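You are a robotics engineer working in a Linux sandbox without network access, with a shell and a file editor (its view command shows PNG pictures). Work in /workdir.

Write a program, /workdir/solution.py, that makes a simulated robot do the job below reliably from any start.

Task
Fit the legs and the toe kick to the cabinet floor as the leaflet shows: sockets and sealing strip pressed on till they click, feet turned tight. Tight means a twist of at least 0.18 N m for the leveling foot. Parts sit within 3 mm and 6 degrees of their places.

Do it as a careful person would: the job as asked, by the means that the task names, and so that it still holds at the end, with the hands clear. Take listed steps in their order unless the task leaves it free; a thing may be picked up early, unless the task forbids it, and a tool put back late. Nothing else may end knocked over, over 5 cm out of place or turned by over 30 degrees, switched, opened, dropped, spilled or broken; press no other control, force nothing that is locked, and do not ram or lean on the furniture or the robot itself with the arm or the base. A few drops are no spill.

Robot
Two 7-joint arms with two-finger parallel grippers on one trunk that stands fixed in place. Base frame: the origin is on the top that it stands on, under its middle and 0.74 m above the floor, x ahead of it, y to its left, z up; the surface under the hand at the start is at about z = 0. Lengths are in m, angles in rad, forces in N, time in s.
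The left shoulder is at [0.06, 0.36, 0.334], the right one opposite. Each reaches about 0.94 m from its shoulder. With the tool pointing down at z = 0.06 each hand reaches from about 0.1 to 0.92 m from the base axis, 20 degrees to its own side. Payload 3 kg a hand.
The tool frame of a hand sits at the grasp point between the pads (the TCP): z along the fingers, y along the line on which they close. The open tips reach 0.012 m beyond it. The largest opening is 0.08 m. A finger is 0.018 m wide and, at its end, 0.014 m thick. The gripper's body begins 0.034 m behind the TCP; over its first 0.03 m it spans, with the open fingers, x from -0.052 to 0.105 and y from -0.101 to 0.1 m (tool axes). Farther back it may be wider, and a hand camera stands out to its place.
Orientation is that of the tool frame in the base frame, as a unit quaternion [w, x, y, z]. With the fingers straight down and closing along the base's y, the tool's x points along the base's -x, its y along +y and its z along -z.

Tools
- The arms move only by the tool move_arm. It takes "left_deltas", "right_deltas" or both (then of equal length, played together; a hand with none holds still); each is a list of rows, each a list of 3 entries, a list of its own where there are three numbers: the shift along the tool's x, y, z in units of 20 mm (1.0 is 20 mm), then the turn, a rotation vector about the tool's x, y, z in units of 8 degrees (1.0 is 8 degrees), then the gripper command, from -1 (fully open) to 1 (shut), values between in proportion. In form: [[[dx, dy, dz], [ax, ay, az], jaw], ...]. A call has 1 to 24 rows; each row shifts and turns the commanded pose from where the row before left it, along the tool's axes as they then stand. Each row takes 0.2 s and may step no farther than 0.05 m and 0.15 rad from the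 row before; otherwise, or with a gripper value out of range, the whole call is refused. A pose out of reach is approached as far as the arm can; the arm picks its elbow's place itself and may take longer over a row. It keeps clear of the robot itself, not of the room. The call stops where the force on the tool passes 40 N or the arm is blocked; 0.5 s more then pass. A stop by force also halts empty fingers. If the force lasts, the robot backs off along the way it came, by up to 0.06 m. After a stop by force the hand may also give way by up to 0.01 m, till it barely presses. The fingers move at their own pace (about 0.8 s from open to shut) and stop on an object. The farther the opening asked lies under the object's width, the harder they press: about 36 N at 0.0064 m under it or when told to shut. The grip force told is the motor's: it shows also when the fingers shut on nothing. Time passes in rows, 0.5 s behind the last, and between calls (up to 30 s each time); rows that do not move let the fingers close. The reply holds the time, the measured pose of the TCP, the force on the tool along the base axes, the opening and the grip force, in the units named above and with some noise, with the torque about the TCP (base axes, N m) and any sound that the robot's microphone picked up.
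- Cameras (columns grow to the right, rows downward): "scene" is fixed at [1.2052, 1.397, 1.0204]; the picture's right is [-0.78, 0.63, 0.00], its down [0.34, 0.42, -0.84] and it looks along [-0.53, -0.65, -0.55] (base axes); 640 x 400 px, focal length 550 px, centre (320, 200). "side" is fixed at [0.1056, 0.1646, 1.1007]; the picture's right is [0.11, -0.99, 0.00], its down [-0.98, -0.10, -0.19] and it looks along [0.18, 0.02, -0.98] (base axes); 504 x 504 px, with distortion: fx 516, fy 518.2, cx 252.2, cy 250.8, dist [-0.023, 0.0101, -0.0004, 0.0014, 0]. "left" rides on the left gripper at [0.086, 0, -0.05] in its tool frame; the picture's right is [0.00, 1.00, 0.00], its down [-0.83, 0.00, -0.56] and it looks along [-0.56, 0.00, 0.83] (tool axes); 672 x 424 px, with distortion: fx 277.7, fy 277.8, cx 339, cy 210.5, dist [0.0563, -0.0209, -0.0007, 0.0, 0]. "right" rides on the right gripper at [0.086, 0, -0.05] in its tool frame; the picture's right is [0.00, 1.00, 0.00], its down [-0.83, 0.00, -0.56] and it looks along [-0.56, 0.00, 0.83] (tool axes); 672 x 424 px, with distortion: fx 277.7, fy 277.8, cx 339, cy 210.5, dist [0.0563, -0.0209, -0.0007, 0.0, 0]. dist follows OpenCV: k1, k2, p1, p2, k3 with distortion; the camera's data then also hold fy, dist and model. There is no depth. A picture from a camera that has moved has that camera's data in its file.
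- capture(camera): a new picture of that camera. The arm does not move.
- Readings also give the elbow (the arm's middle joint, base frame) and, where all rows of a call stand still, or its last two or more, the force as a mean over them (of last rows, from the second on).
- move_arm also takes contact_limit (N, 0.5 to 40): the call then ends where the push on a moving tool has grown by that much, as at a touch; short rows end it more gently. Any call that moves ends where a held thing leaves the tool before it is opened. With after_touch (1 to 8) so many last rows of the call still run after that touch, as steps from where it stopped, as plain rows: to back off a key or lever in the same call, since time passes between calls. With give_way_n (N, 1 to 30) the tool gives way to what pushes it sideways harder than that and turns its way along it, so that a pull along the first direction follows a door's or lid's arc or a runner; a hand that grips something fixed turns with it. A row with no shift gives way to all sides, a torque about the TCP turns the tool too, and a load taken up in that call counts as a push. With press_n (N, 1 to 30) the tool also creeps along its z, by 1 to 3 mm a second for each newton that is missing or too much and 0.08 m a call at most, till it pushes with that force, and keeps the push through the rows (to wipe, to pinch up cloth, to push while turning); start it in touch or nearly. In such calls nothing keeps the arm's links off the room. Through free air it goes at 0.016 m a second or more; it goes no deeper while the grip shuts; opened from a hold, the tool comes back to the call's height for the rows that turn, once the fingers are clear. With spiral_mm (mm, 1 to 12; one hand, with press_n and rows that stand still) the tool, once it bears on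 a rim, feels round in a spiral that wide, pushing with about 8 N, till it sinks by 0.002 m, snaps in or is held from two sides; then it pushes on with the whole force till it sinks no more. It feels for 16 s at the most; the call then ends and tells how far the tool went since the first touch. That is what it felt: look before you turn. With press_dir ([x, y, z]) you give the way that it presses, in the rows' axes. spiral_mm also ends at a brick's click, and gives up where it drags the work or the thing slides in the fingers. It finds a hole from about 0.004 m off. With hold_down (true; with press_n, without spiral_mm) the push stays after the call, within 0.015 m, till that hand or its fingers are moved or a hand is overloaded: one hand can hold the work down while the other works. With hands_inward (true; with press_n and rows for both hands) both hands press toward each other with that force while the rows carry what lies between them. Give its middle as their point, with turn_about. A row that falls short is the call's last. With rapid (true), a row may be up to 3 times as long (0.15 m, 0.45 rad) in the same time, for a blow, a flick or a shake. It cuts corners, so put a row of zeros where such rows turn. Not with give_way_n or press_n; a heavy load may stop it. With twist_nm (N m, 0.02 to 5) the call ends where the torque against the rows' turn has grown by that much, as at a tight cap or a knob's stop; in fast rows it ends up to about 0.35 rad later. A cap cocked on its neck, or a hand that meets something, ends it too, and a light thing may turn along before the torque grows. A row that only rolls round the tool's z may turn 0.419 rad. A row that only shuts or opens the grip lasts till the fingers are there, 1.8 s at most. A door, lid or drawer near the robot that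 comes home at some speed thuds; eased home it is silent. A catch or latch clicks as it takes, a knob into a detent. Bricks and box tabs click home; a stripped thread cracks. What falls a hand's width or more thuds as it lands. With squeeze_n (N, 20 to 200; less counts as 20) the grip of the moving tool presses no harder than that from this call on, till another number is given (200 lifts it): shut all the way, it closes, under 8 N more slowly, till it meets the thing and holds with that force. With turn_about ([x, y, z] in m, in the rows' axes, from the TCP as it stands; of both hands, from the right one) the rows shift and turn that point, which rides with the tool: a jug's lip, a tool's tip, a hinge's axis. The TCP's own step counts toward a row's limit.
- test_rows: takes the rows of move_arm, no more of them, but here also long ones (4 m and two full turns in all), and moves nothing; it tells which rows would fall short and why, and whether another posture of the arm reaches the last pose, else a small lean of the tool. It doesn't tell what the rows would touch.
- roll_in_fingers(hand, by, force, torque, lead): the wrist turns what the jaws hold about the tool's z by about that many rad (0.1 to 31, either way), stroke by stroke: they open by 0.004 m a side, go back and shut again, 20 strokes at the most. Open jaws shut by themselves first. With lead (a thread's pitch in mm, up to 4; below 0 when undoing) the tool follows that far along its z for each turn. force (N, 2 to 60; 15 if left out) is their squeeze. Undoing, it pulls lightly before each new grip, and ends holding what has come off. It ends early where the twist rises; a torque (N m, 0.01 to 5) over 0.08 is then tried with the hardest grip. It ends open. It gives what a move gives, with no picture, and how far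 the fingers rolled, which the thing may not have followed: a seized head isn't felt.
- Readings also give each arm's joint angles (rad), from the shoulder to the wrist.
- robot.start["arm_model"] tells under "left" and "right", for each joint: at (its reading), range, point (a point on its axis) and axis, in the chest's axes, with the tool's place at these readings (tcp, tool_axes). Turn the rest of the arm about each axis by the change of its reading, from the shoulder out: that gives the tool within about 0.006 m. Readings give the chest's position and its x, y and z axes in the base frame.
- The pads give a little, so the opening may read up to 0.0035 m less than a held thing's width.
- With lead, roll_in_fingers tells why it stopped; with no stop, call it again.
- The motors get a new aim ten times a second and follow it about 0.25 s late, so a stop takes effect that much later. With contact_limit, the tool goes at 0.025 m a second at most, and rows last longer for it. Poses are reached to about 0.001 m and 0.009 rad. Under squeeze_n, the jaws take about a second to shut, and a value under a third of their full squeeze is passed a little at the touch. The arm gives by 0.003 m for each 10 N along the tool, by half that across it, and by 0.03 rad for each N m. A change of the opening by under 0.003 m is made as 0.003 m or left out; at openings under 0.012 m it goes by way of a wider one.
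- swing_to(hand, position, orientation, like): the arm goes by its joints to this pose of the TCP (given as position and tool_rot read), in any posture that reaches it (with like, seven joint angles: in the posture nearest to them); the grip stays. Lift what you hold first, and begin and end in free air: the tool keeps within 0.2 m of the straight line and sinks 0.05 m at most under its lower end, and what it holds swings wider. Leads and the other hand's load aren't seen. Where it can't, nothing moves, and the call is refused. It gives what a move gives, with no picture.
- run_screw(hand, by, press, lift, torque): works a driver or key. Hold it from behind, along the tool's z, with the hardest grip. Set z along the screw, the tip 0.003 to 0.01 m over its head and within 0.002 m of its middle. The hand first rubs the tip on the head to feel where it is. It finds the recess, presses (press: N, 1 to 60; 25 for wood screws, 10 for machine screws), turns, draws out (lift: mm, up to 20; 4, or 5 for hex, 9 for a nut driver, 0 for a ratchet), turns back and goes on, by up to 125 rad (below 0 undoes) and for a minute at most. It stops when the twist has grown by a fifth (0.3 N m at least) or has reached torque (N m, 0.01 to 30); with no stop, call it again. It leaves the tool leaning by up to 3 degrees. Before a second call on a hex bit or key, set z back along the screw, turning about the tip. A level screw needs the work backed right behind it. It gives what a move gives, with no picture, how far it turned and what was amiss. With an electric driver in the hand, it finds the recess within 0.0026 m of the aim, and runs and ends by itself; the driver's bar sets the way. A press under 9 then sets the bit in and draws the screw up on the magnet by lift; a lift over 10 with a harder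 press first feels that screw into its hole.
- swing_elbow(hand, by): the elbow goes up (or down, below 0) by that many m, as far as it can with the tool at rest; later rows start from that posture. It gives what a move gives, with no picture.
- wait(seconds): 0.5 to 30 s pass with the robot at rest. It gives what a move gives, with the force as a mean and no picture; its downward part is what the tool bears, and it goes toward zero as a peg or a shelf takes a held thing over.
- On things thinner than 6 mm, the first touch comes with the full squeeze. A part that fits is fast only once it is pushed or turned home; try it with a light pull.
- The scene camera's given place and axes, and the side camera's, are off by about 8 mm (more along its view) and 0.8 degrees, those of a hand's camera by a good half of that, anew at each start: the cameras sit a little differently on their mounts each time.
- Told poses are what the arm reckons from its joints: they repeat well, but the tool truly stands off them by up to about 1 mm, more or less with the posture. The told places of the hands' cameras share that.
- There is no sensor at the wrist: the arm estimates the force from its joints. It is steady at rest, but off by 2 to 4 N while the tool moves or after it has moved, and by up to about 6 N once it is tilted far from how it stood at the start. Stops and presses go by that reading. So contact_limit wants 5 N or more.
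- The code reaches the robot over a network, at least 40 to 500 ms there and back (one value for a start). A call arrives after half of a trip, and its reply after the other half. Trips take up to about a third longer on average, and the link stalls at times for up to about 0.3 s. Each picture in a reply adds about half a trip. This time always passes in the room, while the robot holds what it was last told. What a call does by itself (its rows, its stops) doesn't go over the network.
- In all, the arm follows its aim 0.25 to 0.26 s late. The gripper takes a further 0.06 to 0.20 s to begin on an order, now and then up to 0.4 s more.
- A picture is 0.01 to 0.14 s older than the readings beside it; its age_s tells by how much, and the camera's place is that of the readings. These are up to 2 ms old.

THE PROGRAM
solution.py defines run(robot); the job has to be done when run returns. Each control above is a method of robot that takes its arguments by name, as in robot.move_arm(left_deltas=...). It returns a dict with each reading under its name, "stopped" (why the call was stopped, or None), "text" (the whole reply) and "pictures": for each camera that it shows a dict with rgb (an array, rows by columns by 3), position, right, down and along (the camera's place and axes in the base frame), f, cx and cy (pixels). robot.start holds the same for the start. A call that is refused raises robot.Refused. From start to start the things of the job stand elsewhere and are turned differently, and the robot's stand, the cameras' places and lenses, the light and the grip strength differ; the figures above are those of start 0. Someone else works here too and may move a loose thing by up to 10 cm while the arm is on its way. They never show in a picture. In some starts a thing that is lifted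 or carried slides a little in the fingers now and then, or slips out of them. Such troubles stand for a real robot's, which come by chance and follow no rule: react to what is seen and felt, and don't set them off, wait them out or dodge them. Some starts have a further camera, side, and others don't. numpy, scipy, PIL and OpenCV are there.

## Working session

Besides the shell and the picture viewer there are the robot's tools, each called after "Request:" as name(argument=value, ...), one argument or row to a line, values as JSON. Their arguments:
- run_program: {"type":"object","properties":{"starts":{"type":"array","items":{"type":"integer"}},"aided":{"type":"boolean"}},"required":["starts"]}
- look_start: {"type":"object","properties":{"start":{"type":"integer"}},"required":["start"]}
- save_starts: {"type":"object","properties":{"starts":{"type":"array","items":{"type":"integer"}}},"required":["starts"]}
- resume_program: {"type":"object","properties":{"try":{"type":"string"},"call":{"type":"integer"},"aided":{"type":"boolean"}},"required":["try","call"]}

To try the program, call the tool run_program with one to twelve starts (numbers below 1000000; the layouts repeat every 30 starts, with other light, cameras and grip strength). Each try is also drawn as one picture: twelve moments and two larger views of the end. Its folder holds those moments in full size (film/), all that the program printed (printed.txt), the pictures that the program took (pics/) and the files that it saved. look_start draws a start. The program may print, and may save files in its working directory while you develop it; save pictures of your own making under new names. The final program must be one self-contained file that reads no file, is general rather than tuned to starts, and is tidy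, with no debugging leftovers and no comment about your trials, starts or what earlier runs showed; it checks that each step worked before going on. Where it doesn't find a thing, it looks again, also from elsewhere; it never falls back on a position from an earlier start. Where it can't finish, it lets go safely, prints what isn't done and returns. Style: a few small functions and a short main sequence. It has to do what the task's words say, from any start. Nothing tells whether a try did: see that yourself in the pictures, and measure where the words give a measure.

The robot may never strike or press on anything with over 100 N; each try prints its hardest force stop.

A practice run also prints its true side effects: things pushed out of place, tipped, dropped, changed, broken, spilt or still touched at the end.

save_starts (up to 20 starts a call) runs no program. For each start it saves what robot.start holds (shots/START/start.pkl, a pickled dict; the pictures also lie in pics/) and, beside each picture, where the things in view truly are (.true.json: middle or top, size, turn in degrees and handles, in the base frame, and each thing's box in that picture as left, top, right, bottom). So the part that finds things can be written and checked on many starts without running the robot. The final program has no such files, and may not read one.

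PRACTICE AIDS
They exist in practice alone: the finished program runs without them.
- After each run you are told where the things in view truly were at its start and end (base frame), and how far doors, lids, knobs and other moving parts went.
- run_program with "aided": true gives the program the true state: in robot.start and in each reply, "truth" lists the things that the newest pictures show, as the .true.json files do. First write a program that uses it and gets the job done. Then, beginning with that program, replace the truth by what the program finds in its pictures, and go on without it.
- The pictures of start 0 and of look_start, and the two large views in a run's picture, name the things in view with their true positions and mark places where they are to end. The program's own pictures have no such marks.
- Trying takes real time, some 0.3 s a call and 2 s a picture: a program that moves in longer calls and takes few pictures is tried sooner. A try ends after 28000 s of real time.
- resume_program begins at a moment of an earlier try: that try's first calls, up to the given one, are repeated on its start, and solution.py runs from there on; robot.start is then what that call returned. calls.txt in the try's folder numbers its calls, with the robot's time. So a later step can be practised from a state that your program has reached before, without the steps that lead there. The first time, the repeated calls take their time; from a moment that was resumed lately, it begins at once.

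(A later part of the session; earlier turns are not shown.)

Request:
run_program(
  starts=[1,3,5,6,7,9,10,13,14,16,18,19],
  aided=true,
)

```text
start 1: the program ran to its end; ended at 526 s after 232 calls; force stops 0; side effects: plinth socket2 is still touched; picture: runs/070_start1/film.png
truly, at the start (base frame, m): leg tube middle [0.26, 0.54, 0.038], turned 0.0 degrees; leg tube middle [0.325, 0.54, 0.038], turned 0.0 degrees; leg tube middle [0.39, 0.54, 0.038], turned 0.0 degrees; leg tube middle [0.455, 0.54, 0.038], turned 0.0 degrees; toe kick clip middle [0.269, 0.615, 0.012], turned -70.0 degrees; toe kick clip middle [0.42, 0.607, 0.012], turned -112.0 degrees; toe kick middle [0.38, -0.146, 0.046], turned -180.0 degrees; vent grille middle [0.568, 0.604, 0.025], turned 26.0 degrees; leg socket middle [0.26, 0.46, 0.023], turned 0.0 degrees; leveling foot middle [0.255, -0.06, 0.022], turned 0.0 degrees; leg socket middle [0.325, 0.46, 0.023], turned 0.0 degrees; leveling foot middle [0.332, -0.06, 0.022], turned 0.0 degrees; leg socket middle [0.39, 0.46, 0.023], turned 0.0 degrees; leveling foot middle [0.409, -0.06, 0.022], turned 0.0 degrees; leg socket middle [0.455, 0.46, 0.023], turned 0.0 degrees; leveling foot middle [0.486, -0.06, 0.022], turned 0.0 degrees
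truly, at the end (base frame, m): leg tube middle [0.26, 0.54, 0.038], turned 0.0 degrees; leg tube middle [0.325, 0.54, 0.038], turned 0.0 degrees; leg tube middle [0.39, 0.54, 0.038], turned 0.0 degrees; leg tube middle [0.455, 0.54, 0.038], turned 0.0 degrees; toe kick clip middle [0.269, 0.615, 0.012], turned -70.0 degrees; toe kick clip middle [0.42, 0.607, 0.012], turned -112.0 degrees; toe kick middle [0.38, -0.146, 0.046], turned -180.0 degrees; vent grille middle [0.568, 0.604, 0.025], turned 26.0 degrees; leg socket middle [0.26, 0.46, 0.023], turned 0.0 degrees; leveling foot middle [0.255, -0.06, 0.022], turned 0.0 degrees; leg socket middle [0.325, 0.46, 0.023], turned 0.0 degrees; leveling foot middle [0.332, -0.06, 0.022], turned 0.0 degrees; leg socket middle [0.313, 0.214, 0.28], turned 89.0 degrees; leveling foot middle [0.409, -0.06, 0.022], turned 0.0 degrees; leg socket middle [0.423, 0.095, 0.026], turned 50.0 degrees; leveling foot middle [0.486, -0.06, 0.022], turned 0.0 degrees
fit_socket: dropped
fit_socket: dropped
fit_socket: the left arm stopped: out of reach
fit_socket: the left arm stopped: out of reach
fit_socket: the left arm stopped: out of reach
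fit_socket: the left arm stopped: out of reach
fit_socket: the left arm stopped: out of reach
fit_socket: the left arm stopped: out of reach
fit_socket: the left arm stopped: out of reach
FAILED 3 fit_socket

start 3: the program ran to its end; ended at 467 s after 205 calls; force stops 0; side effects: none; picture: runs/070_start3/film.png
truly, at the start (base frame, m): leg tube middle [0.26, 0.54, 0.038], turned 0.0 degrees; leg tube middle [0.325, 0.54, 0.038], turned 0.0 degrees; leg tube middle [0.39, 0.54, 0.038], turned 0.0 degrees; leg tube middle [0.455, 0.54, 0.038], turned 0.0 degrees; toe kick clip middle [0.169, 0.543, 0.012], turned -76.0 degrees; toe kick clip middle [0.361, 0.602, 0.012], turned -90.0 degrees; toe kick middle [0.38, -0.146, 0.046], turned -180.0 degrees; vent grille middle [0.564, 0.597, 0.025], turned 6.0 degrees; leg socket middle [0.26, 0.46, 0.023], turned 0.0 degrees; leveling foot middle [0.255, -0.06, 0.022], turned 0.0 degrees; leg socket middle [0.325, 0.46, 0.023], turned 0.0 degrees; leveling foot middle [0.332, -0.06, 0.022], turned 0.0 degrees; leg socket middle [0.39, 0.46, 0.023], turned 0.0 degrees; leveling foot middle [0.409, -0.06, 0.022], turned 0.0 degrees; leg socket middle [0.455, 0.46, 0.023], turned 0.0 degrees; leveling foot middle [0.486, -0.06, 0.022], turned 0.0 degrees
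truly, at the end (base frame, m): leg tube middle [0.26, 0.54, 0.038], turned 0.0 degrees; leg tube middle [0.325, 0.54, 0.038], turned 0.0 degrees; leg tube middle [0.39, 0.54, 0.038], turned 0.0 degrees; leg tube middle [0.455, 0.54, 0.038], turned 0.0 degrees; toe kick clip middle [0.169, 0.543, 0.012], turned -76.0 degrees; toe kick clip middle [0.361, 0.602, 0.012], turned -90.0 degrees; toe kick middle [0.38, -0.146, 0.046], turned -180.0 degrees; vent grille middle [0.564, 0.597, 0.025], turned 6.0 degrees; leg socket middle [0.26, 0.46, 0.023], turned 0.0 degrees; leveling foot middle [0.255, -0.06, 0.022], turned 0.0 degrees; leg socket middle [0.325, 0.46, 0.023], turned 0.0 degrees; leveling foot middle [0.332, -0.06, 0.022], turned 0.0 degrees; leg socket middle [0.263, 0.095, 0.027], turned -30.0 degrees; leveling foot middle [0.409, -0.06, 0.022], turned 0.0 degrees; leg socket middle [0.423, 0.095, 0.026], turned 164.0 degrees; leveling foot middle [0.486, -0.06, 0.022], turned 0.0 degrees
fit_socket: dropped
fit_socket: dropped
fit_socket: the left arm stopped: out of reach
fit_socket: the left arm stopped: out of reach
fit_socket: the left arm stopped: out of reach
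DONE real 1090

start 5: the program ran to its end; ended at 482 s after 212 calls; force stops 0; side effects: plinth socket2 is still touched; picture: runs/070_start5/film.png
truly, at the start (base frame, m): leg tube middle [0.26, 0.54, 0.038], turned 0.0 degrees; leg tube middle [0.325, 0.54, 0.038], turned 0.0 degrees; leg tube middle [0.39, 0.54, 0.038], turned 0.0 degrees; leg tube middle [0.455, 0.54, 0.038], turned 0.0 degrees; toe kick clip middle [0.213, 0.595, 0.012], turned -84.0 degrees; toe kick clip middle [0.373, 0.612, 0.012], turned -122.0 degrees; toe kick middle [0.38, -0.146, 0.046], turned -180.0 degrees; vent grille middle [0.534, 0.635, 0.025], turned -3.0 degrees; leg socket middle [0.26, 0.46, 0.023], turned 0.0 degrees; leveling foot middle [0.255, -0.06, 0.022], turned 0.0 degrees; leg socket middle [0.325, 0.46, 0.023], turned 0.0 degrees; leveling foot middle [0.332, -0.06, 0.022], turned 0.0 degrees; leg socket middle [0.39, 0.46, 0.023], turned 0.0 degrees; leveling foot middle [0.409, -0.06, 0.022], turned 0.0 degrees; leg socket middle [0.455, 0.46, 0.023], turned 0.0 degrees; leveling foot middle [0.486, -0.06, 0.022], turned 0.0 degrees
truly, at the end (base frame, m): leg tube middle [0.26, 0.54, 0.038], turned 0.0 degrees; leg tube middle [0.325, 0.54, 0.038], turned 0.0 degrees; leg tube middle [0.39, 0.54, 0.038], turned 0.0 degrees; leg tube middle [0.455, 0.54, 0.038], turned 0.0 degrees; toe kick clip middle [0.213, 0.595, 0.012], turned -84.0 degrees; toe kick clip middle [0.373, 0.612, 0.012], turned -122.0 degrees; toe kick middle [0.38, -0.146, 0.046], turned -180.0 degrees; vent grille middle [0.534, 0.635, 0.025], turned -3.0 degrees; leg socket middle [0.26, 0.46, 0.023], turned 0.0 degrees; leveling foot middle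 [0.255, -0.06, 0.022], turned 0.0 degrees; leg socket middle [0.325, 0.46, 0.023], turned 0.0 degrees; leveling foot middle [0.332, -0.06, 0.022], turned 0.0 degrees; leg socket middle [0.318, 0.234, 0.279], turned 108.0 degrees; leveling foot middle [0.409, -0.06, 0.022], turned 0.0 degrees; leg socket middle [0.423, 0.095, 0.026], turned 174.0 degrees; leveling foot middle [0.486, -0.06, 0.022], turned 0.0 degrees
fit_socket: dropped
fit_socket: dropped
fit_socket: the left arm stopped: out of reach
fit_socket: the left arm stopped: out of reach
fit_socket: the left arm stopped: out of reach
fit_socket: the left arm stopped: out of reach
fit_socket: the left arm stopped: out of reach
fit_socket: the left arm stopped: out of reach
fit_socket: the left arm stopped: out of reach
FAILED 3 fit_socket

start 6: the program ran to its end; ended at 619 s after 242 calls; force stops 0; side effects: none; picture: runs/070_start6/film.png
truly, at the start (base frame, m): leg tube middle [0.26, 0.54, 0.038], turned 0.0 degrees; leg tube middle [0.325, 0.54, 0.038], turned 0.0 degrees; leg tube middle [0.39, 0.54, 0.038], turned 0.0 degrees; leg tube middle [0.455, 0.54, 0.038], turned 0.0 degrees; toe kick clip middle [0.312, 0.606, 0.012], turned -75.0 degrees; toe kick clip middle [0.435, 0.607, 0.012], turned -101.0 degrees; toe kick middle [0.38, -0.146, 0.046], turned -180.0 degrees; vent grille middle [0.624, 0.579, 0.025], turned -29.0 degrees; leg socket middle [0.26, 0.46, 0.023], turned 0.0 degrees; leveling foot middle [0.255, -0.06, 0.022], turned 0.0 degrees; leg socket middle [0.325, 0.46, 0.023], turned 0.0 degrees; leveling foot middle [0.332, -0.06, 0.022], turned 0.0 degrees; leg socket middle [0.39, 0.46, 0.023], turned 0.0 degrees; leveling foot middle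 [0.409, -0.06, 0.022], turned 0.0 degrees; leg socket middle [0.455, 0.46, 0.023], turned 0.0 degrees; leveling foot middle [0.486, -0.06, 0.022], turned 0.0 degrees
truly, at the end (base frame, m): leg tube middle [0.26, 0.54, 0.038], turned 0.0 degrees; leg tube middle [0.325, 0.54, 0.038], turned 0.0 degrees; leg tube middle [0.39, 0.54, 0.038], turned 0.0 degrees; leg tube middle [0.455, 0.54, 0.038], turned 0.0 degrees; toe kick clip middle [0.312, 0.606, 0.012], turned -75.0 degrees; toe kick clip middle [0.435, 0.607, 0.012], turned -101.0 degrees; toe kick middle [0.38, -0.146, 0.046], turned -180.0 degrees; vent grille middle [0.624, 0.579, 0.025], turned -29.0 degrees; leg socket middle [0.26, 0.46, 0.023], turned 0.0 degrees; leveling foot middle [0.255, -0.06, 0.022], turned 0.0 degrees; leg socket middle [0.325, 0.46, 0.023], turned 0.0 degrees; leveling foot middle [0.332, -0.06, 0.022], turned 0.0 degrees; leg socket middle [0.423, 0.095, 0.026], turned -158.0 degrees; leveling foot middle [0.409, -0.06, 0.022], turned 0.0 degrees; leg socket middle [0.343, 0.195, 0.038], turned -178.0 degrees; leveling foot middle [0.486, -0.06, 0.022], turned 0.0 degrees
fit_socket: dropped
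fit_socket: dropped
FAILED time is up

start 7: the program ran to its end; ended at 518 s after 217 calls; force stops 0; side effects: none; picture: runs/070_start7/film.png
truly, at the start (base frame, m): leg tube middle [0.26, 0.54, 0.038], turned 0.0 degrees; leg tube middle [0.325, 0.54, 0.038], turned 0.0 degrees; leg tube middle [0.39, 0.54, 0.038], turned 0.0 degrees; leg tube middle [0.455, 0.54, 0.038], turned 0.0 degrees; toe kick clip middle [0.261, 0.595, 0.012], turned -93.0 degrees; toe kick clip middle [0.448, 0.616, 0.012], turned -109.0 degrees; toe kick middle [0.38, -0.146, 0.046], turned -180.0 degrees; vent grille middle [0.619, 0.537, 0.025], turned 13.0 degrees; leg socket middle [0.26, 0.46, 0.023], turned 0.0 degrees; leveling foot middle [0.255, -0.06, 0.022], turned 0.0 degrees; leg socket middle [0.325, 0.46, 0.023], turned 0.0 degrees; leveling foot middle [0.332, -0.06, 0.022], turned 0.0 degrees; leg socket middle [0.39, 0.46, 0.023], turned 0.0 degrees; leveling foot middle [0.409, -0.06, 0.022], turned 0.0 degrees; leg socket middle [0.455, 0.46, 0.023], turned 0.0 degrees; leveling foot middle [0.486, -0.06, 0.022], turned 0.0 degrees
truly, at the end (base frame, m): leg tube middle [0.26, 0.54, 0.038], turned 0.0 degrees; leg tube middle [0.325, 0.54, 0.038], turned 0.0 degrees; leg tube middle [0.39, 0.54, 0.038], turned 0.0 degrees; leg tube middle [0.455, 0.54, 0.038], turned 0.0 degrees; toe kick clip middle [0.261, 0.595, 0.012], turned -93.0 degrees; toe kick clip middle [0.448, 0.616, 0.012], turned -109.0 degrees; toe kick middle [0.38, -0.146, 0.046], turned -180.0 degrees; vent grille middle [0.619, 0.537, 0.025], turned 13.0 degrees; leg socket middle [0.26, 0.46, 0.023], turned 0.0 degrees; leveling foot middle [0.255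, -0.06, 0.022], turned 0.0 degrees; leg socket middle [0.325, 0.46, 0.023], turned 0.0 degrees; leveling foot middle [0.332, -0.06, 0.022], turned 0.0 degrees; leg socket middle [0.423, 0.095, 0.026], turned -137.0 degrees; leveling foot middle [0.409, -0.06, 0.022], turned 0.0 degrees; leg socket middle [0.338, 0.27, 0.037], turned 131.0 degrees; leveling foot middle [0.486, -0.06, 0.022], turned 0.0 degrees
fit_socket: dropped
fit_socket: dropped
FAILED time is up

start 9: the program ran to its end; ended at 563 s after 225 calls; force stops 0; side effects: none; picture: runs/070_start9/film.png
truly, at the start (base frame, m): leg tube middle [0.26, 0.54, 0.038], turned 0.0 degrees; leg tube middle [0.325, 0.54, 0.038], turned 0.0 degrees; leg tube middle [0.39, 0.54, 0.038], turned 0.0 degrees; leg tube middle [0.455, 0.54, 0.038], turned 0.0 degrees; toe kick clip middle [0.259, 0.616, 0.012], turned -72.0 degrees; toe kick clip middle [0.34, 0.624, 0.012], turned -91.0 degrees; toe kick middle [0.38, -0.146, 0.046], turned -180.0 degrees; vent grille middle [0.604, 0.516, 0.025], turned -17.0 degrees; leg socket middle [0.26, 0.46, 0.023], turned 0.0 degrees; leveling foot middle [0.255, -0.06, 0.022], turned 0.0 degrees; leg socket middle [0.325, 0.46, 0.023], turned 0.0 degrees; leveling foot middle [0.332, -0.06, 0.022], turned 0.0 degrees; leg socket middle [0.39, 0.46, 0.023], turned 0.0 degrees; leveling foot middle [0.409, -0.06, 0.022], turned 0.0 degrees; leg socket middle [0.455, 0.46, 0.023], turned 0.0 degrees; leveling foot middle [0.486, -0.06, 0.022], turned 0.0 degrees
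truly, at the end (base frame, m): leg tube middle [0.26, 0.54, 0.038], turned 0.0 degrees; leg tube middle [0.325, 0.54, 0.038], turned 0.0 degrees; leg tube middle [0.39, 0.54, 0.038], turned 0.0 degrees; leg tube middle [0.455, 0.54, 0.038], turned 0.0 degrees; toe kick clip middle [0.259, 0.616, 0.012], turned -72.0 degrees; toe kick clip middle [0.34, 0.624, 0.012], turned -91.0 degrees; toe kick middle [0.38, -0.146, 0.046], turned -180.0 degrees; vent grille middle [0.604, 0.516, 0.025], turned -17.0 degrees; leg socket middle [0.26, 0.46, 0.023], turned 0.0 degrees; leveling foot middle [0.255, -0.06, 0.022], turned 0.0 degrees; leg socket middle [0.325, 0.46, 0.023], turned 0.0 degrees; leveling foot middle [0.332, -0.06, 0.022], turned 0.0 degrees; leg socket middle [0.423, 0.095, 0.026], turned 75.0 degrees; leveling foot middle [0.409, -0.06, 0.022], turned 0.0 degrees; leg socket middle [0.502, 0.284, 0.032], turned 78.0 degrees; leveling foot middle [0.486, -0.06, 0.022], turned 0.0 degrees
fit_socket: dropped
fit_socket: dropped
FAILED time is up

start 10: the program ran to its end; ended at 597 s after 227 calls; force stops 0; side effects: none; picture: runs/070_start10/film.png
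truly, at the start (base frame, m): leg tube middle [0.26, 0.54, 0.038], turned 0.0 degrees; leg tube middle [0.325, 0.54, 0.038], turned 0.0 degrees; leg tube middle [0.39, 0.54, 0.038], turned 0.0 degrees; leg tube middle [0.455, 0.54, 0.038], turned 0.0 degrees; toe kick clip middle [0.208, 0.632, 0.012], turned -89.0 degrees; toe kick clip middle [0.394, 0.596, 0.012], turned -92.0 degrees; toe kick middle [0.38, -0.146, 0.046], turned -180.0 degrees; vent grille middle [0.502, 0.611, 0.025], turned -14.0 degrees; leg socket middle [0.26, 0.46, 0.023], turned 0.0 degrees; leveling foot middle [0.255, -0.06, 0.022], turned 0.0 degrees; leg socket middle [0.325, 0.46, 0.023], turned 0.0 degrees; leveling foot middle [0.332, -0.06, 0.022], turned 0.0 degrees; leg socket middle [0.39, 0.46, 0.023], turned 0.0 degrees; leveling foot middle [0.409, -0.06, 0.022], turned 0.0 degrees; leg socket middle [0.455, 0.46, 0.023], turned 0.0 degrees; leveling foot middle [0.486, -0.06, 0.022], turned 0.0 degrees
truly, at the end (base frame, m): leg tube middle [0.26, 0.54, 0.038], turned 0.0 degrees; leg tube middle [0.325, 0.54, 0.038], turned 0.0 degrees; leg tube middle [0.521, 0.106, 0.023], turned -62.0 degrees; leg tube middle [0.369, 0.204, 0.056], turned -109.0 degrees; toe kick clip middle [0.208, 0.632, 0.012], turned -89.0 degrees; toe kick clip middle [0.394, 0.596, 0.012], turned -92.0 degrees; toe kick middle [0.38, -0.146, 0.046], turned -180.0 degrees; vent grille middle [0.502, 0.611, 0.025], turned -14.0 degrees; leg socket middle [0.26, 0.46, 0.023], turned 0.0 degrees; leveling foot middle [0.255, -0.06, 0.022], turned 0.0 degrees; leg socket middle [0.325, 0.46, 0.023], turned 0.0 degrees; leveling foot middle [0.332, -0.06, 0.022], turned 0.0 degrees; leg socket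 middle [0.39, 0.46, 0.023], turned 0.0 degrees; leveling foot middle [0.409, -0.06, 0.022], turned 0.0 degrees; leg socket middle [0.423, 0.095, 0.026], turned -150.0 degrees; leveling foot middle [0.486, -0.06, 0.022], turned 0.0 degrees
fit_tube: dropped
fit_tube: the left arm stopped: stopped (left hand): the held thing left the tool; the commanded pose is now the measured one
fit_tube: dropped
FAILED time is up

start 13: the program ran to its end; ended at 721 s after 250 calls; force stops 0; side effects: none; picture: runs/070_start13/film.png
truly, at the start (base frame, m): leg tube middle [0.26, 0.54, 0.038], turned 0.0 degrees; leg tube middle [0.325, 0.54, 0.038], turned 0.0 degrees; leg tube middle [0.39, 0.54, 0.038], turned 0.0 degrees; leg tube middle [0.455, 0.54, 0.038], turned 0.0 degrees; toe kick clip middle [0.216, 0.631, 0.012], turned -98.0 degrees; toe kick clip middle [0.427, 0.603, 0.012], turned -116.0 degrees; toe kick middle [0.38, -0.146, 0.046], turned -180.0 degrees; vent grille middle [0.58, 0.571, 0.025], turned 26.0 degrees; leg socket middle [0.26, 0.46, 0.023], turned 0.0 degrees; leveling foot middle [0.255, -0.06, 0.022], turned 0.0 degrees; leg socket middle [0.325, 0.46, 0.023], turned 0.0 degrees; leveling foot middle [0.332, -0.06, 0.022], turned 0.0 degrees; leg socket middle [0.39, 0.46, 0.023], turned 0.0 degrees; leveling foot middle [0.409, -0.06, 0.022], turned 0.0 degrees; leg socket middle [0.455, 0.46, 0.023], turned 0.0 degrees; leveling foot middle [0.486, -0.06, 0.022], turned 0.0 degrees
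truly, at the end (base frame, m): leg tube middle [0.26, 0.54, 0.038], turned 0.0 degrees; leg tube middle [0.325, 0.54, 0.038], turned 0.0 degrees; leg tube middle [0.371, 0.563, 0.029], turned -97.0 degrees; leg tube middle [0.343, 0.196, 0.056], turned 25.0 degrees; toe kick clip middle [0.216, 0.631, 0.012], turned -98.0 degrees; toe kick clip middle [0.427, 0.603, 0.012], turned -116.0 degrees; toe kick middle [0.38, -0.146, 0.046], turned -180.0 degrees; vent grille middle [0.58, 0.571, 0.025], turned 26.0 degrees; leg socket middle [0.26, 0.46, 0.023], turned 0.0 degrees; leveling foot middle [0.255, -0.06, 0.022], turned 0.0 degrees; leg socket middle [0.325, 0.46, 0.023], turned 0.0 degrees; leveling foot middle [0.332, -0.06, 0.022], turned 0.0 degrees; leg socket middle [0.39, 0.46, 0.023], turned 0.0 degrees; leveling foot middle [0.409, -0.06, 0.022], turned 0.0 degrees; leg socket middle [0.423, 0.095, 0.026], turned 60.0 degrees; leveling foot middle [0.486, -0.06, 0.022], turned 0.0 degrees
fit_tube: dropped
fit_tube: dropped
FAILED time is up

start 14: the program ran to its end; ended at 669 s after 254 calls; force stops 0; side effects: none; picture: runs/070_start14/film.png
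truly, at the start (base frame, m): leg tube middle [0.26, 0.54, 0.038], turned 0.0 degrees; leg tube middle [0.325, 0.54, 0.038], turned 0.0 degrees; leg tube middle [0.39, 0.54, 0.038], turned 0.0 degrees; leg tube middle [0.455, 0.54, 0.038], turned 0.0 degrees; toe kick clip middle [0.265, 0.615, 0.012], turned -84.0 degrees; toe kick clip middle [0.341, 0.626, 0.012], turned -79.0 degrees; toe kick middle [0.38, -0.146, 0.046], turned -180.0 degrees; vent grille middle [0.591, 0.566, 0.025], turned 22.0 degrees; leg socket middle [0.26, 0.46, 0.023], turned 0.0 degrees; leveling foot middle [0.255, -0.06, 0.022], turned 0.0 degrees; leg socket middle [0.325, 0.46, 0.023], turned 0.0 degrees; leveling foot middle [0.332, -0.06, 0.022], turned 0.0 degrees; leg socket middle [0.39, 0.46, 0.023], turned 0.0 degrees; leveling foot middle [0.409, -0.06, 0.022], turned 0.0 degrees; leg socket middle [0.455, 0.46, 0.023], turned 0.0 degrees; leveling foot middle [0.486, -0.06, 0.022], turned 0.0 degrees
truly, at the end (base frame, m): leg tube middle [0.26, 0.54, 0.038], turned 0.0 degrees; leg tube middle [0.325, 0.54, 0.038], turned 0.0 degrees; leg tube middle [0.39, 0.54, 0.038], turned 0.0 degrees; leg tube middle [0.406, 0.203, 0.032], turned 120.0 degrees; toe kick clip middle [0.265, 0.615, 0.012], turned -84.0 degrees; toe kick clip middle [0.341, 0.626, 0.012], turned -79.0 degrees; toe kick middle [0.38, -0.146, 0.046], turned -180.0 degrees; vent grille middle [0.591, 0.566, 0.025], turned 22.0 degrees; leg socket middle [0.26, 0.46, 0.023], turned 0.0 degrees; leveling foot middle [0.255, -0.06, 0.022], turned 0.0 degrees; leg socket middle [0.325, 0.46, 0.023], turned 0.0 degrees; leveling foot middle [0.332, -0.06, 0.022], turned 0.0 degrees; leg socket middle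 [0.39, 0.46, 0.023], turned 0.0 degrees; leveling foot middle [0.409, -0.06, 0.022], turned 0.0 degrees; leg socket middle [0.423, 0.095, 0.026], turned 1.0 degrees; leveling foot middle [0.486, -0.06, 0.022], turned 0.0 degrees
fit_tube: dropped
fit_tube: dropped
fit_tube: the tube is no longer where it was
FAILED time is up

start 16: the program ran to its end; ended at 624 s after 235 calls; force stops 0; side effects: none; picture: runs/070_start16/film.png
truly, at the start (base frame, m): leg tube middle [0.26, 0.54, 0.038], turned 0.0 degrees; leg tube middle [0.325, 0.54, 0.038], turned 0.0 degrees; leg tube middle [0.39, 0.54, 0.038], turned 0.0 degrees; leg tube middle [0.455, 0.54, 0.038], turned 0.0 degrees; toe kick clip middle [0.212, 0.597, 0.012], turned -89.0 degrees; toe kick clip middle [0.498, 0.601, 0.012], turned -83.0 degrees; toe kick middle [0.38, -0.146, 0.046], turned -180.0 degrees; vent grille middle [0.579, 0.537, 0.025], turned 11.0 degrees; leg socket middle [0.26, 0.46, 0.023], turned 0.0 degrees; leveling foot middle [0.255, -0.06, 0.022], turned 0.0 degrees; leg socket middle [0.325, 0.46, 0.023], turned 0.0 degrees; leveling foot middle [0.332, -0.06, 0.022], turned 0.0 degrees; leg socket middle [0.39, 0.46, 0.023], turned 0.0 degrees; leveling foot middle [0.409, -0.06, 0.022], turned 0.0 degrees; leg socket middle [0.455, 0.46, 0.023], turned 0.0 degrees; leveling foot middle [0.486, -0.06, 0.022], turned 0.0 degrees
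truly, at the end (base frame, m): leg tube middle [0.26, 0.54, 0.038], turned 0.0 degrees; leg tube middle [0.325, 0.54, 0.038], turned 0.0 degrees; leg tube middle [0.39, 0.54, 0.038], turned 0.0 degrees; leg tube middle [0.423, 0.095, 0.061], turned -75.0 degrees; toe kick clip middle [0.228, 0.387, 0.012], turned 146.0 degrees; toe kick clip middle [0.351, 0.195, 0.034], turned 123.0 degrees; toe kick middle [0.38, -0.146, 0.046], turned -180.0 degrees; vent grille middle [0.579, 0.537, 0.025], turned 11.0 degrees; leg socket middle [0.26, 0.46, 0.023], turned 0.0 degrees; leveling foot middle [0.255, -0.06, 0.022], turned 0.0 degrees; leg socket middle [0.325, 0.46, 0.023], turned 0.0 degrees; leveling foot middle [0.332, -0.06, 0.022], turned 0.0 degrees; leg socket middle [0.39, 0.46, 0.023], turned 0.0 degrees; leveling foot middle [0.409, -0.06, 0.022], turned 0.0 degrees; leg socket middle [0.423, 0.095, 0.026], turned 16.0 degrees; leveling foot middle [0.486, -0.06, 0.022], turned 0.0 degrees
fit_clip: dropped
fit_clip: dropped
FAILED time is up

start 18: the program ran to its end; ended at 491 s after 225 calls; force stops 0; side effects: none; picture: runs/070_start18/film.png
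truly, at the start (base frame, m): leg tube middle [0.26, 0.54, 0.038], turned 0.0 degrees; leg tube middle [0.325, 0.54, 0.038], turned 0.0 degrees; leg tube middle [0.39, 0.54, 0.038], turned 0.0 degrees; leg tube middle [0.455, 0.54, 0.038], turned 0.0 degrees; toe kick clip middle [0.224, 0.617, 0.012], turned -111.0 degrees; toe kick clip middle [0.417, 0.607, 0.012], turned -71.0 degrees; toe kick middle [0.38, -0.146, 0.046], turned -180.0 degrees; vent grille middle [0.553, 0.628, 0.025], turned -11.0 degrees; leg socket middle [0.26, 0.46, 0.023], turned 0.0 degrees; leveling foot middle [0.255, -0.06, 0.022], turned 0.0 degrees; leg socket middle [0.325, 0.46, 0.023], turned 0.0 degrees; leveling foot middle [0.332, -0.06, 0.022], turned 0.0 degrees; leg socket middle [0.39, 0.46, 0.023], turned 0.0 degrees; leveling foot middle [0.409, -0.06, 0.022], turned 0.0 degrees; leg socket middle [0.455, 0.46, 0.023], turned 0.0 degrees; leveling foot middle [0.486, -0.06, 0.022], turned 0.0 degrees
truly, at the end (base frame, m): leg tube middle [0.26, 0.54, 0.038], turned 0.0 degrees; leg tube middle [0.325, 0.54, 0.038], turned 0.0 degrees; leg tube middle [0.39, 0.54, 0.038], turned 0.0 degrees; leg tube middle [0.423, 0.095, 0.061], turned -44.0 degrees; toe kick clip middle [0.224, 0.617, 0.012], turned -111.0 degrees; toe kick clip middle [0.433, 0.094, 0.057], turned -91.0 degrees; toe kick middle [0.38, -0.146, 0.046], turned -180.0 degrees; vent grille middle [0.553, 0.628, 0.025], turned -11.0 degrees; leg socket middle [0.26, 0.46, 0.023], turned 0.0 degrees; leveling foot middle [0.255, -0.06, 0.022], turned 0.0 degrees; leg socket middle [0.325, 0.46, 0.023], turned 0.0 degrees; leveling foot middle [0.332, -0.06, 0.022], turned 0.0 degrees; leg socket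 middle [0.39, 0.46, 0.023], turned 0.0 degrees; leveling foot middle [0.409, -0.06, 0.022], turned 0.0 degrees; leg socket middle [0.423, 0.095, 0.026], turned -135.0 degrees; leveling foot middle [0.486, -0.06, 0.022], turned 0.0 degrees
fit_clip: dropped
fit_clip: dropped
DONE real 1122

start 19: the program ran to its end; ended at 419 s after 182 calls; force stops 0; side effects: none; picture: runs/070_start19/film.png
truly, at the start (base frame, m): leg tube middle [0.26, 0.54, 0.038], turned 0.0 degrees; leg tube middle [0.325, 0.54, 0.038], turned 0.0 degrees; leg tube middle [0.39, 0.54, 0.038], turned 0.0 degrees; leg tube middle [0.455, 0.54, 0.038], turned 0.0 degrees; toe kick clip middle [0.16, 0.543, 0.012], turned -68.0 degrees; toe kick clip middle [0.373, 0.595, 0.012], turned -108.0 degrees; toe kick middle [0.38, -0.146, 0.046], turned -180.0 degrees; vent grille middle [0.571, 0.601, 0.025], turned -7.0 degrees; leg socket middle [0.26, 0.46, 0.023], turned 0.0 degrees; leveling foot middle [0.255, -0.06, 0.022], turned 0.0 degrees; leg socket middle [0.325, 0.46, 0.023], turned 0.0 degrees; leveling foot middle [0.332, -0.06, 0.022], turned 0.0 degrees; leg socket middle [0.39, 0.46, 0.023], turned 0.0 degrees; leveling foot middle [0.409, -0.06, 0.022], turned 0.0 degrees; leg socket middle [0.455, 0.46, 0.023], turned 0.0 degrees; leveling foot middle [0.486, -0.06, 0.022], turned 0.0 degrees
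truly, at the end (base frame, m): leg tube middle [0.26, 0.54, 0.038], turned 0.0 degrees; leg tube middle [0.325, 0.54, 0.038], turned 0.0 degrees; leg tube middle [0.39, 0.54, 0.038], turned 0.0 degrees; leg tube middle [0.425, 0.095, 0.062], turned -60.0 degrees; toe kick clip middle [0.16, 0.543, 0.012], turned -68.0 degrees; toe kick clip middle [0.373, 0.595, 0.012], turned -108.0 degrees; toe kick middle [0.38, -0.146, 0.046], turned -180.0 degrees; vent grille middle [0.571, 0.601, 0.025], turned -7.0 degrees; leg socket middle [0.26, 0.46, 0.023], turned 0.0 degrees; leveling foot middle [0.255, -0.06, 0.022], turned 0.0 degrees; leg socket middle [0.325, 0.46, 0.023], turned 0.0 degrees; leveling foot middle [0.332, -0.06, 0.022], turned 0.0 degrees; leg socket middle [0.39, 0.46, 0.023], turned 0.0 degrees; leveling foot middle [0.409, -0.06, 0.022], turned 0.0 degrees; leg socket middle [0.423, 0.095, 0.027], turned 1.0 degrees; leveling foot middle [0.377, 0.109, 0.04], turned -115.0 degrees
set_foot: dropped
set_foot: dropped
DONE real 1030
```

```bash
cd /workdir/runs; sed -n '/^STEP 2/,$p' 070_start1/log.txt | cut -c1-260; echo ======; sed -n '/^STEP 3/,$p' 070_start3/log.txt | cut -c1-260
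```

```text
STEP 2 fit_socket call 62 real 388 cpu 58
   pick  [454.4 460.6  37. ] 135.0 t0.0 w 0.038 ease 1.02 to -142 ease 1.02
   p28 pick_up socket 0.95 d [-0.3 -0.1  0. ] [0. 0. 0.] -> [454.1 460.5  15. ] -0.0 t0.0 TRUE [0.455, 0.46, 0.023] y0.0 t0 z[0.003, 0.042]
    grip 37.3 31.0
DROP socket [406.6 143.2 108.2] -49.2 t3.8 [ -2.3 -14.9   0. ] real 444
    grip 0.0 23.9
fit_socket: dropped
   p35 strays [[442.0, 4.0], [698.0, -64.0], [370.0, 448.0], [478.0, -164.0]]
   p41 lying socket 6 views at [442.   4.  25.] 0.75 [446.   -2.1  24.8] axis [-0.3  9.8 -2. ] tilt 102 TRUE [0.446, 0.004, 0.023] y-171.0 t102 z[-0.013, 0.06]
    clip [258.9 611.4   0. ] 19.8 t0.0 TRUE [0.269, 0.615, 0.012] y-70.0 t0 z[0.0, 0.023]
    clip [410.  610.7   0. ] -22.0 t0.0 TRUE [0.42, 0.607, 0.012] y-112.0 t0 z[0.0, 0.023]
    grille [567.4 605.6   0. ] 26.1 t0.0 TRUE [0.568, 0.604, 0.025] y26.0 t0 z[0.0, 0.051]
    {'socket': 4, 'tube': 4, 'clip': 2, 'grille': 1}
   pick FALLEN [445.3  21.2  24. ] -88.1 t25.0 w 0.03700000000000003 ease 1.01 to -53 ease -0.02
   p42 pick_up socket 0.85 d [ 0.2 -0.2  0. ] [0. 0. 0.] -> [446.3  -2.3  24.8] 0.5 t78.4 TRUE [0.446, 0.004, 0.023] y-171.0 t102 z[-0.013, 0.06]
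    grip 38.0 30.8
   p44 lying socket 2 views at [272.8 195.5  30. ] 0.96 [271.  192.9  30.3] axis [-0.1  0.  10. ] tilt 1 TRUE [0.271, 0.192, 0.038] y-64.0 t0 z[0.018, 0.057]
   pick FALLEN [270.7 192.9  52.3] -37.5 t29.3 w 0.038 ease 1.02 to 0 ease 1.02
   p45 pick_up socket 0.99 d [0.  0.4 0. ] [0. 0. 0.] -> [271.  193.3  30.3] 97.5 t0.8 TRUE [0.271, 0.192, 0.038] y-64.0 t0 z[0.018, 0.057]
    grip 38.3 31.0
DROP socket [306.9 174.4  60.5] -37.3 t0.9 [ 22.9 -11.8   0. ] real 836
    grip 0.0 24.0
fit_socket: dropped
   p52 strays [[318.0, 160.0], [698.0, -56.0], [698.0, -20.0], [698.0, 12.0]]
   p56 lying socket 4 views at [318. 160.  25.] 0.95 [323.1 166.   30.4] axis [-0.1 -0.  10. ] tilt 1 TRUE [0.323, 0.165, 0.038] y-64.0 t0 z[0.018, 0.057]
    clip [258.7 611.7   0. ] 19.7 t0.0 TRUE [0.269, 0.615, 0.012] y-70.0 t0 z[0.0, 0.023]
    clip [409.8 610.7   0. ] -21.9 t0.0 TRUE [0.42, 0.607, 0.012] y-112.0 t0 z[0.0, 0.023]
    grille [567.3 605.8   0. ] 26.1 t0.0 TRUE [0.568, 0.604, 0.025] y26.0 t0 z[0.0, 0.051]
    {'socket': 4, 'tube': 4, 'clip': 2, 'grille': 1}
   pick FALLEN [322.9 165.9  52.4] 105.0 t0.5 w 0.038 ease 1.02 to -142 ease 1.02
   p57 pick_up socket 0.93 d [-0.6 -0.6  0. ] [0. 0. 0.] -> [322.5 165.3  30.4] 0.0 t0.5 TRUE [0.323, 0.165, 0.038] y-64.0 t0 z[0.018, 0.057]
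    grip 37.6 30.8
   p58 held socket 0.89 d [1.  0.4 0.1] [ 0.   1.2 -0. ] -> [397.1  75.3  64.8] -142.6 t1.2 TRUE [0.396, 0.074, 0.071] y49.0 t1 z[0.051, 0.091]
   p58 offer hole 1.00 d [ 0.3 -0.3  0. ] [0. 0. 0.] -> [423.4  95.8  18. ] 0.2 t0.0 
    sink -5.1 off [ 0.   0.1 -5.1] f [1.1 0.6 6.5]
    #189 move_arm ['heard: snap']
    press True off [0.3 0.1 1.1] f [ 3.8 -1.4  1.4]
STEP 3 fit_socket call 192 real 1140 cpu 178
   pick  [389.2 460.1  37. ] 120.0 t0.0 w 0.038 ease 1.01 to 83 ease 1.01
   p59 pick_up socket 0.97 d [0.1 0.7 0. ] [0. 0. 0.] -> [389.3 460.8  15. ] -0.0 t0.0 TRUE [0.39, 0.46, 0.023] y0.0 t0 z[0.003, 0.042]
    grip 38.3 31.1
    REFUSED swing_to it found no way there; nothing moved
    REFUSED swing_to it found no way there; nothing moved
    REFUSED swing_to it found no way there; nothing moved
    #208 move_arm ['left hand out of reach, approached as far as the arm can: row 6 (row 6: joint 4, 7 at its end (1 is at the shoulder); short by 0.003 m and 0.07 rad)']
fit_socket: the left arm stopped: out of reach
    REFUSED swing_to it found no way there; nothing moved
    #212 move_arm ['left hand out of reach, approached as far as the arm can: row 3 (row 3: joint 4, 7 at its end (1 is at the shoulder); short by 0.005 m and 0.087 rad)']
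fit_socket: the left arm stopped: out of reach
    #213 move_arm ['left hand out of reach, approached as far as the arm can: row 2 (row 2: joint 4, 7 at its end (1 is at the shoulder); short by 0.01 m and 0.0 rad)']
    REFUSED swing_to it found no way there; nothing moved
    #215 move_arm ['left hand out of reach, approached as far as the arm can: row 1 (row 1: joint 4, 7 at its end (1 is at the shoulder); short by 0.003 m and 0.07 rad)']
fit_socket: the left arm stopped: out of reach
    REFUSED swing_to it found no way there; nothing moved
    #218 move_arm ['left hand out of reach, approached as far as the arm can: row 1 (row 1: joint 2, 4, 7 at its end (1 is at the shoulder); short by 0.007 m and 0.07 rad)']
fit_socket: the left arm stopped: out of reach
    REFUSED swing_to it found no way there; nothing moved
    #221 move_arm ['left hand out of reach, approached as far as the arm can: row 2 (row 2: joint 2, 4 at its end (1 is at the shoulder); short by 0.012 m and 0.087 rad)']
fit_socket: the left arm stopped: out of reach
    REFUSED swing_to it found no way there; nothing moved
    #224 move_arm ['left hand out of reach, approached as far as the arm can: row 1 (row 1: joint 2, 4 at its end (1 is at the shoulder); short by 0.006 m and 0.035 rad)']
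fit_socket: the left arm stopped: out of reach
    REFUSED swing_to it found no way there; nothing moved
    #227 move_arm ['left hand out of reach, approached as far as the arm can: row 1 (row 1: joint 2, 4 at its end (1 is at the shoulder); short by 0.007 m and 0.035 rad)']
fit_socket: the left arm stopped: out of reach
FAILED 3 fit_socket
[286.4 159.7 333.5] 153.0 t32.8 0.0383 [0.007, -1.611, 0.991, 2.969, 0.869, 1.148, -3.52]
[ 299.8 -449.6  350.3] -0.3 t0.2 0.0799 [-0.353, -1.016, -0.005, 2.833, -0.003, 1.321, -0.349]
    REFUSED swing_to it found no way there; nothing moved
    #232 move_arm ['left hand out of reach, approached as far as the arm can: row 9 (row 9: joint 2, 4 at its end (1 is at the shoulder); short by 0.01 m and 0.122 rad)']
======
STEP 3 fit_socket call 165 real 951 cpu 152
   pick  [389.  458.5  37. ] 112.5 t0.0 w 0.038 ease 1.01 to 82 ease 1.01
   p53 pick_up socket 0.98 d [0.4 0.7 0. ] [0. 0. 0.] -> [389.4 459.2  15. ] -0.0 t0.0 TRUE [0.39, 0.46, 0.023] y0.0 t0 z[0.003, 0.042]
    grip 38.1 32.6
    REFUSED swing_to it found no way there; nothing moved
    REFUSED swing_to it found no way there; nothing moved
    REFUSED swing_to it found no way there; nothing moved
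    #181 move_arm ['left hand out of reach, approached as far as the arm can: row 6 (row 6: joint 4, 7 at its end (1 is at the shoulder); short by 0.006 m and 0.122 rad)']
fit_socket: the left arm stopped: out of reach
    REFUSED swing_to it found no way there; nothing moved
    REFUSED swing_to it found no way there; nothing moved
    #186 move_arm ['left hand out of reach, approached as far as the arm can: row 3 (row 3: joint 4 at its end (1 is at the shoulder); short by 0.005 m and 0.087 rad)']
fit_socket: the left arm stopped: out of reach
    #187 move_arm ['left hand out of reach, approached as far as the arm can: row 2 (row 2: joint 4 at its end (1 is at the shoulder); short by 0.008 m and 0.0 rad)']
    REFUSED swing_to it found no way there; nothing moved
    #189 move_arm ['left hand out of reach, approached as far as the arm can: row 1 (row 1: joint 4 at its end (1 is at the shoulder); short by 0.004 m and 0.07 rad)']
fit_socket: the left arm stopped: out of reach
   p54 held socket 0.88 d [-0.2 -0.1  0.9] [ 0. -0.  0.] -> [266.3 129.5  66.1] 82.3 t0.2 TRUE [0.267, 0.13, 0.073] y-30.0 t0 z[0.054, 0.093]
   p54 offer hole 1.00 d [-0.1 -0.3  0. ] [ 0.  0. -0.] -> [261.7  94.7  18. ] -0.2 t0.0 
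    sink -4.8 off [ 0.2  0.2 -4.8] f [-0.3  0.5  3.8]
    #202 move_arm ['heard: snap']
    press True off [0.2 0.3 1.7] f [ 0.1 -0.5  1.2]
DONE real 1090
```

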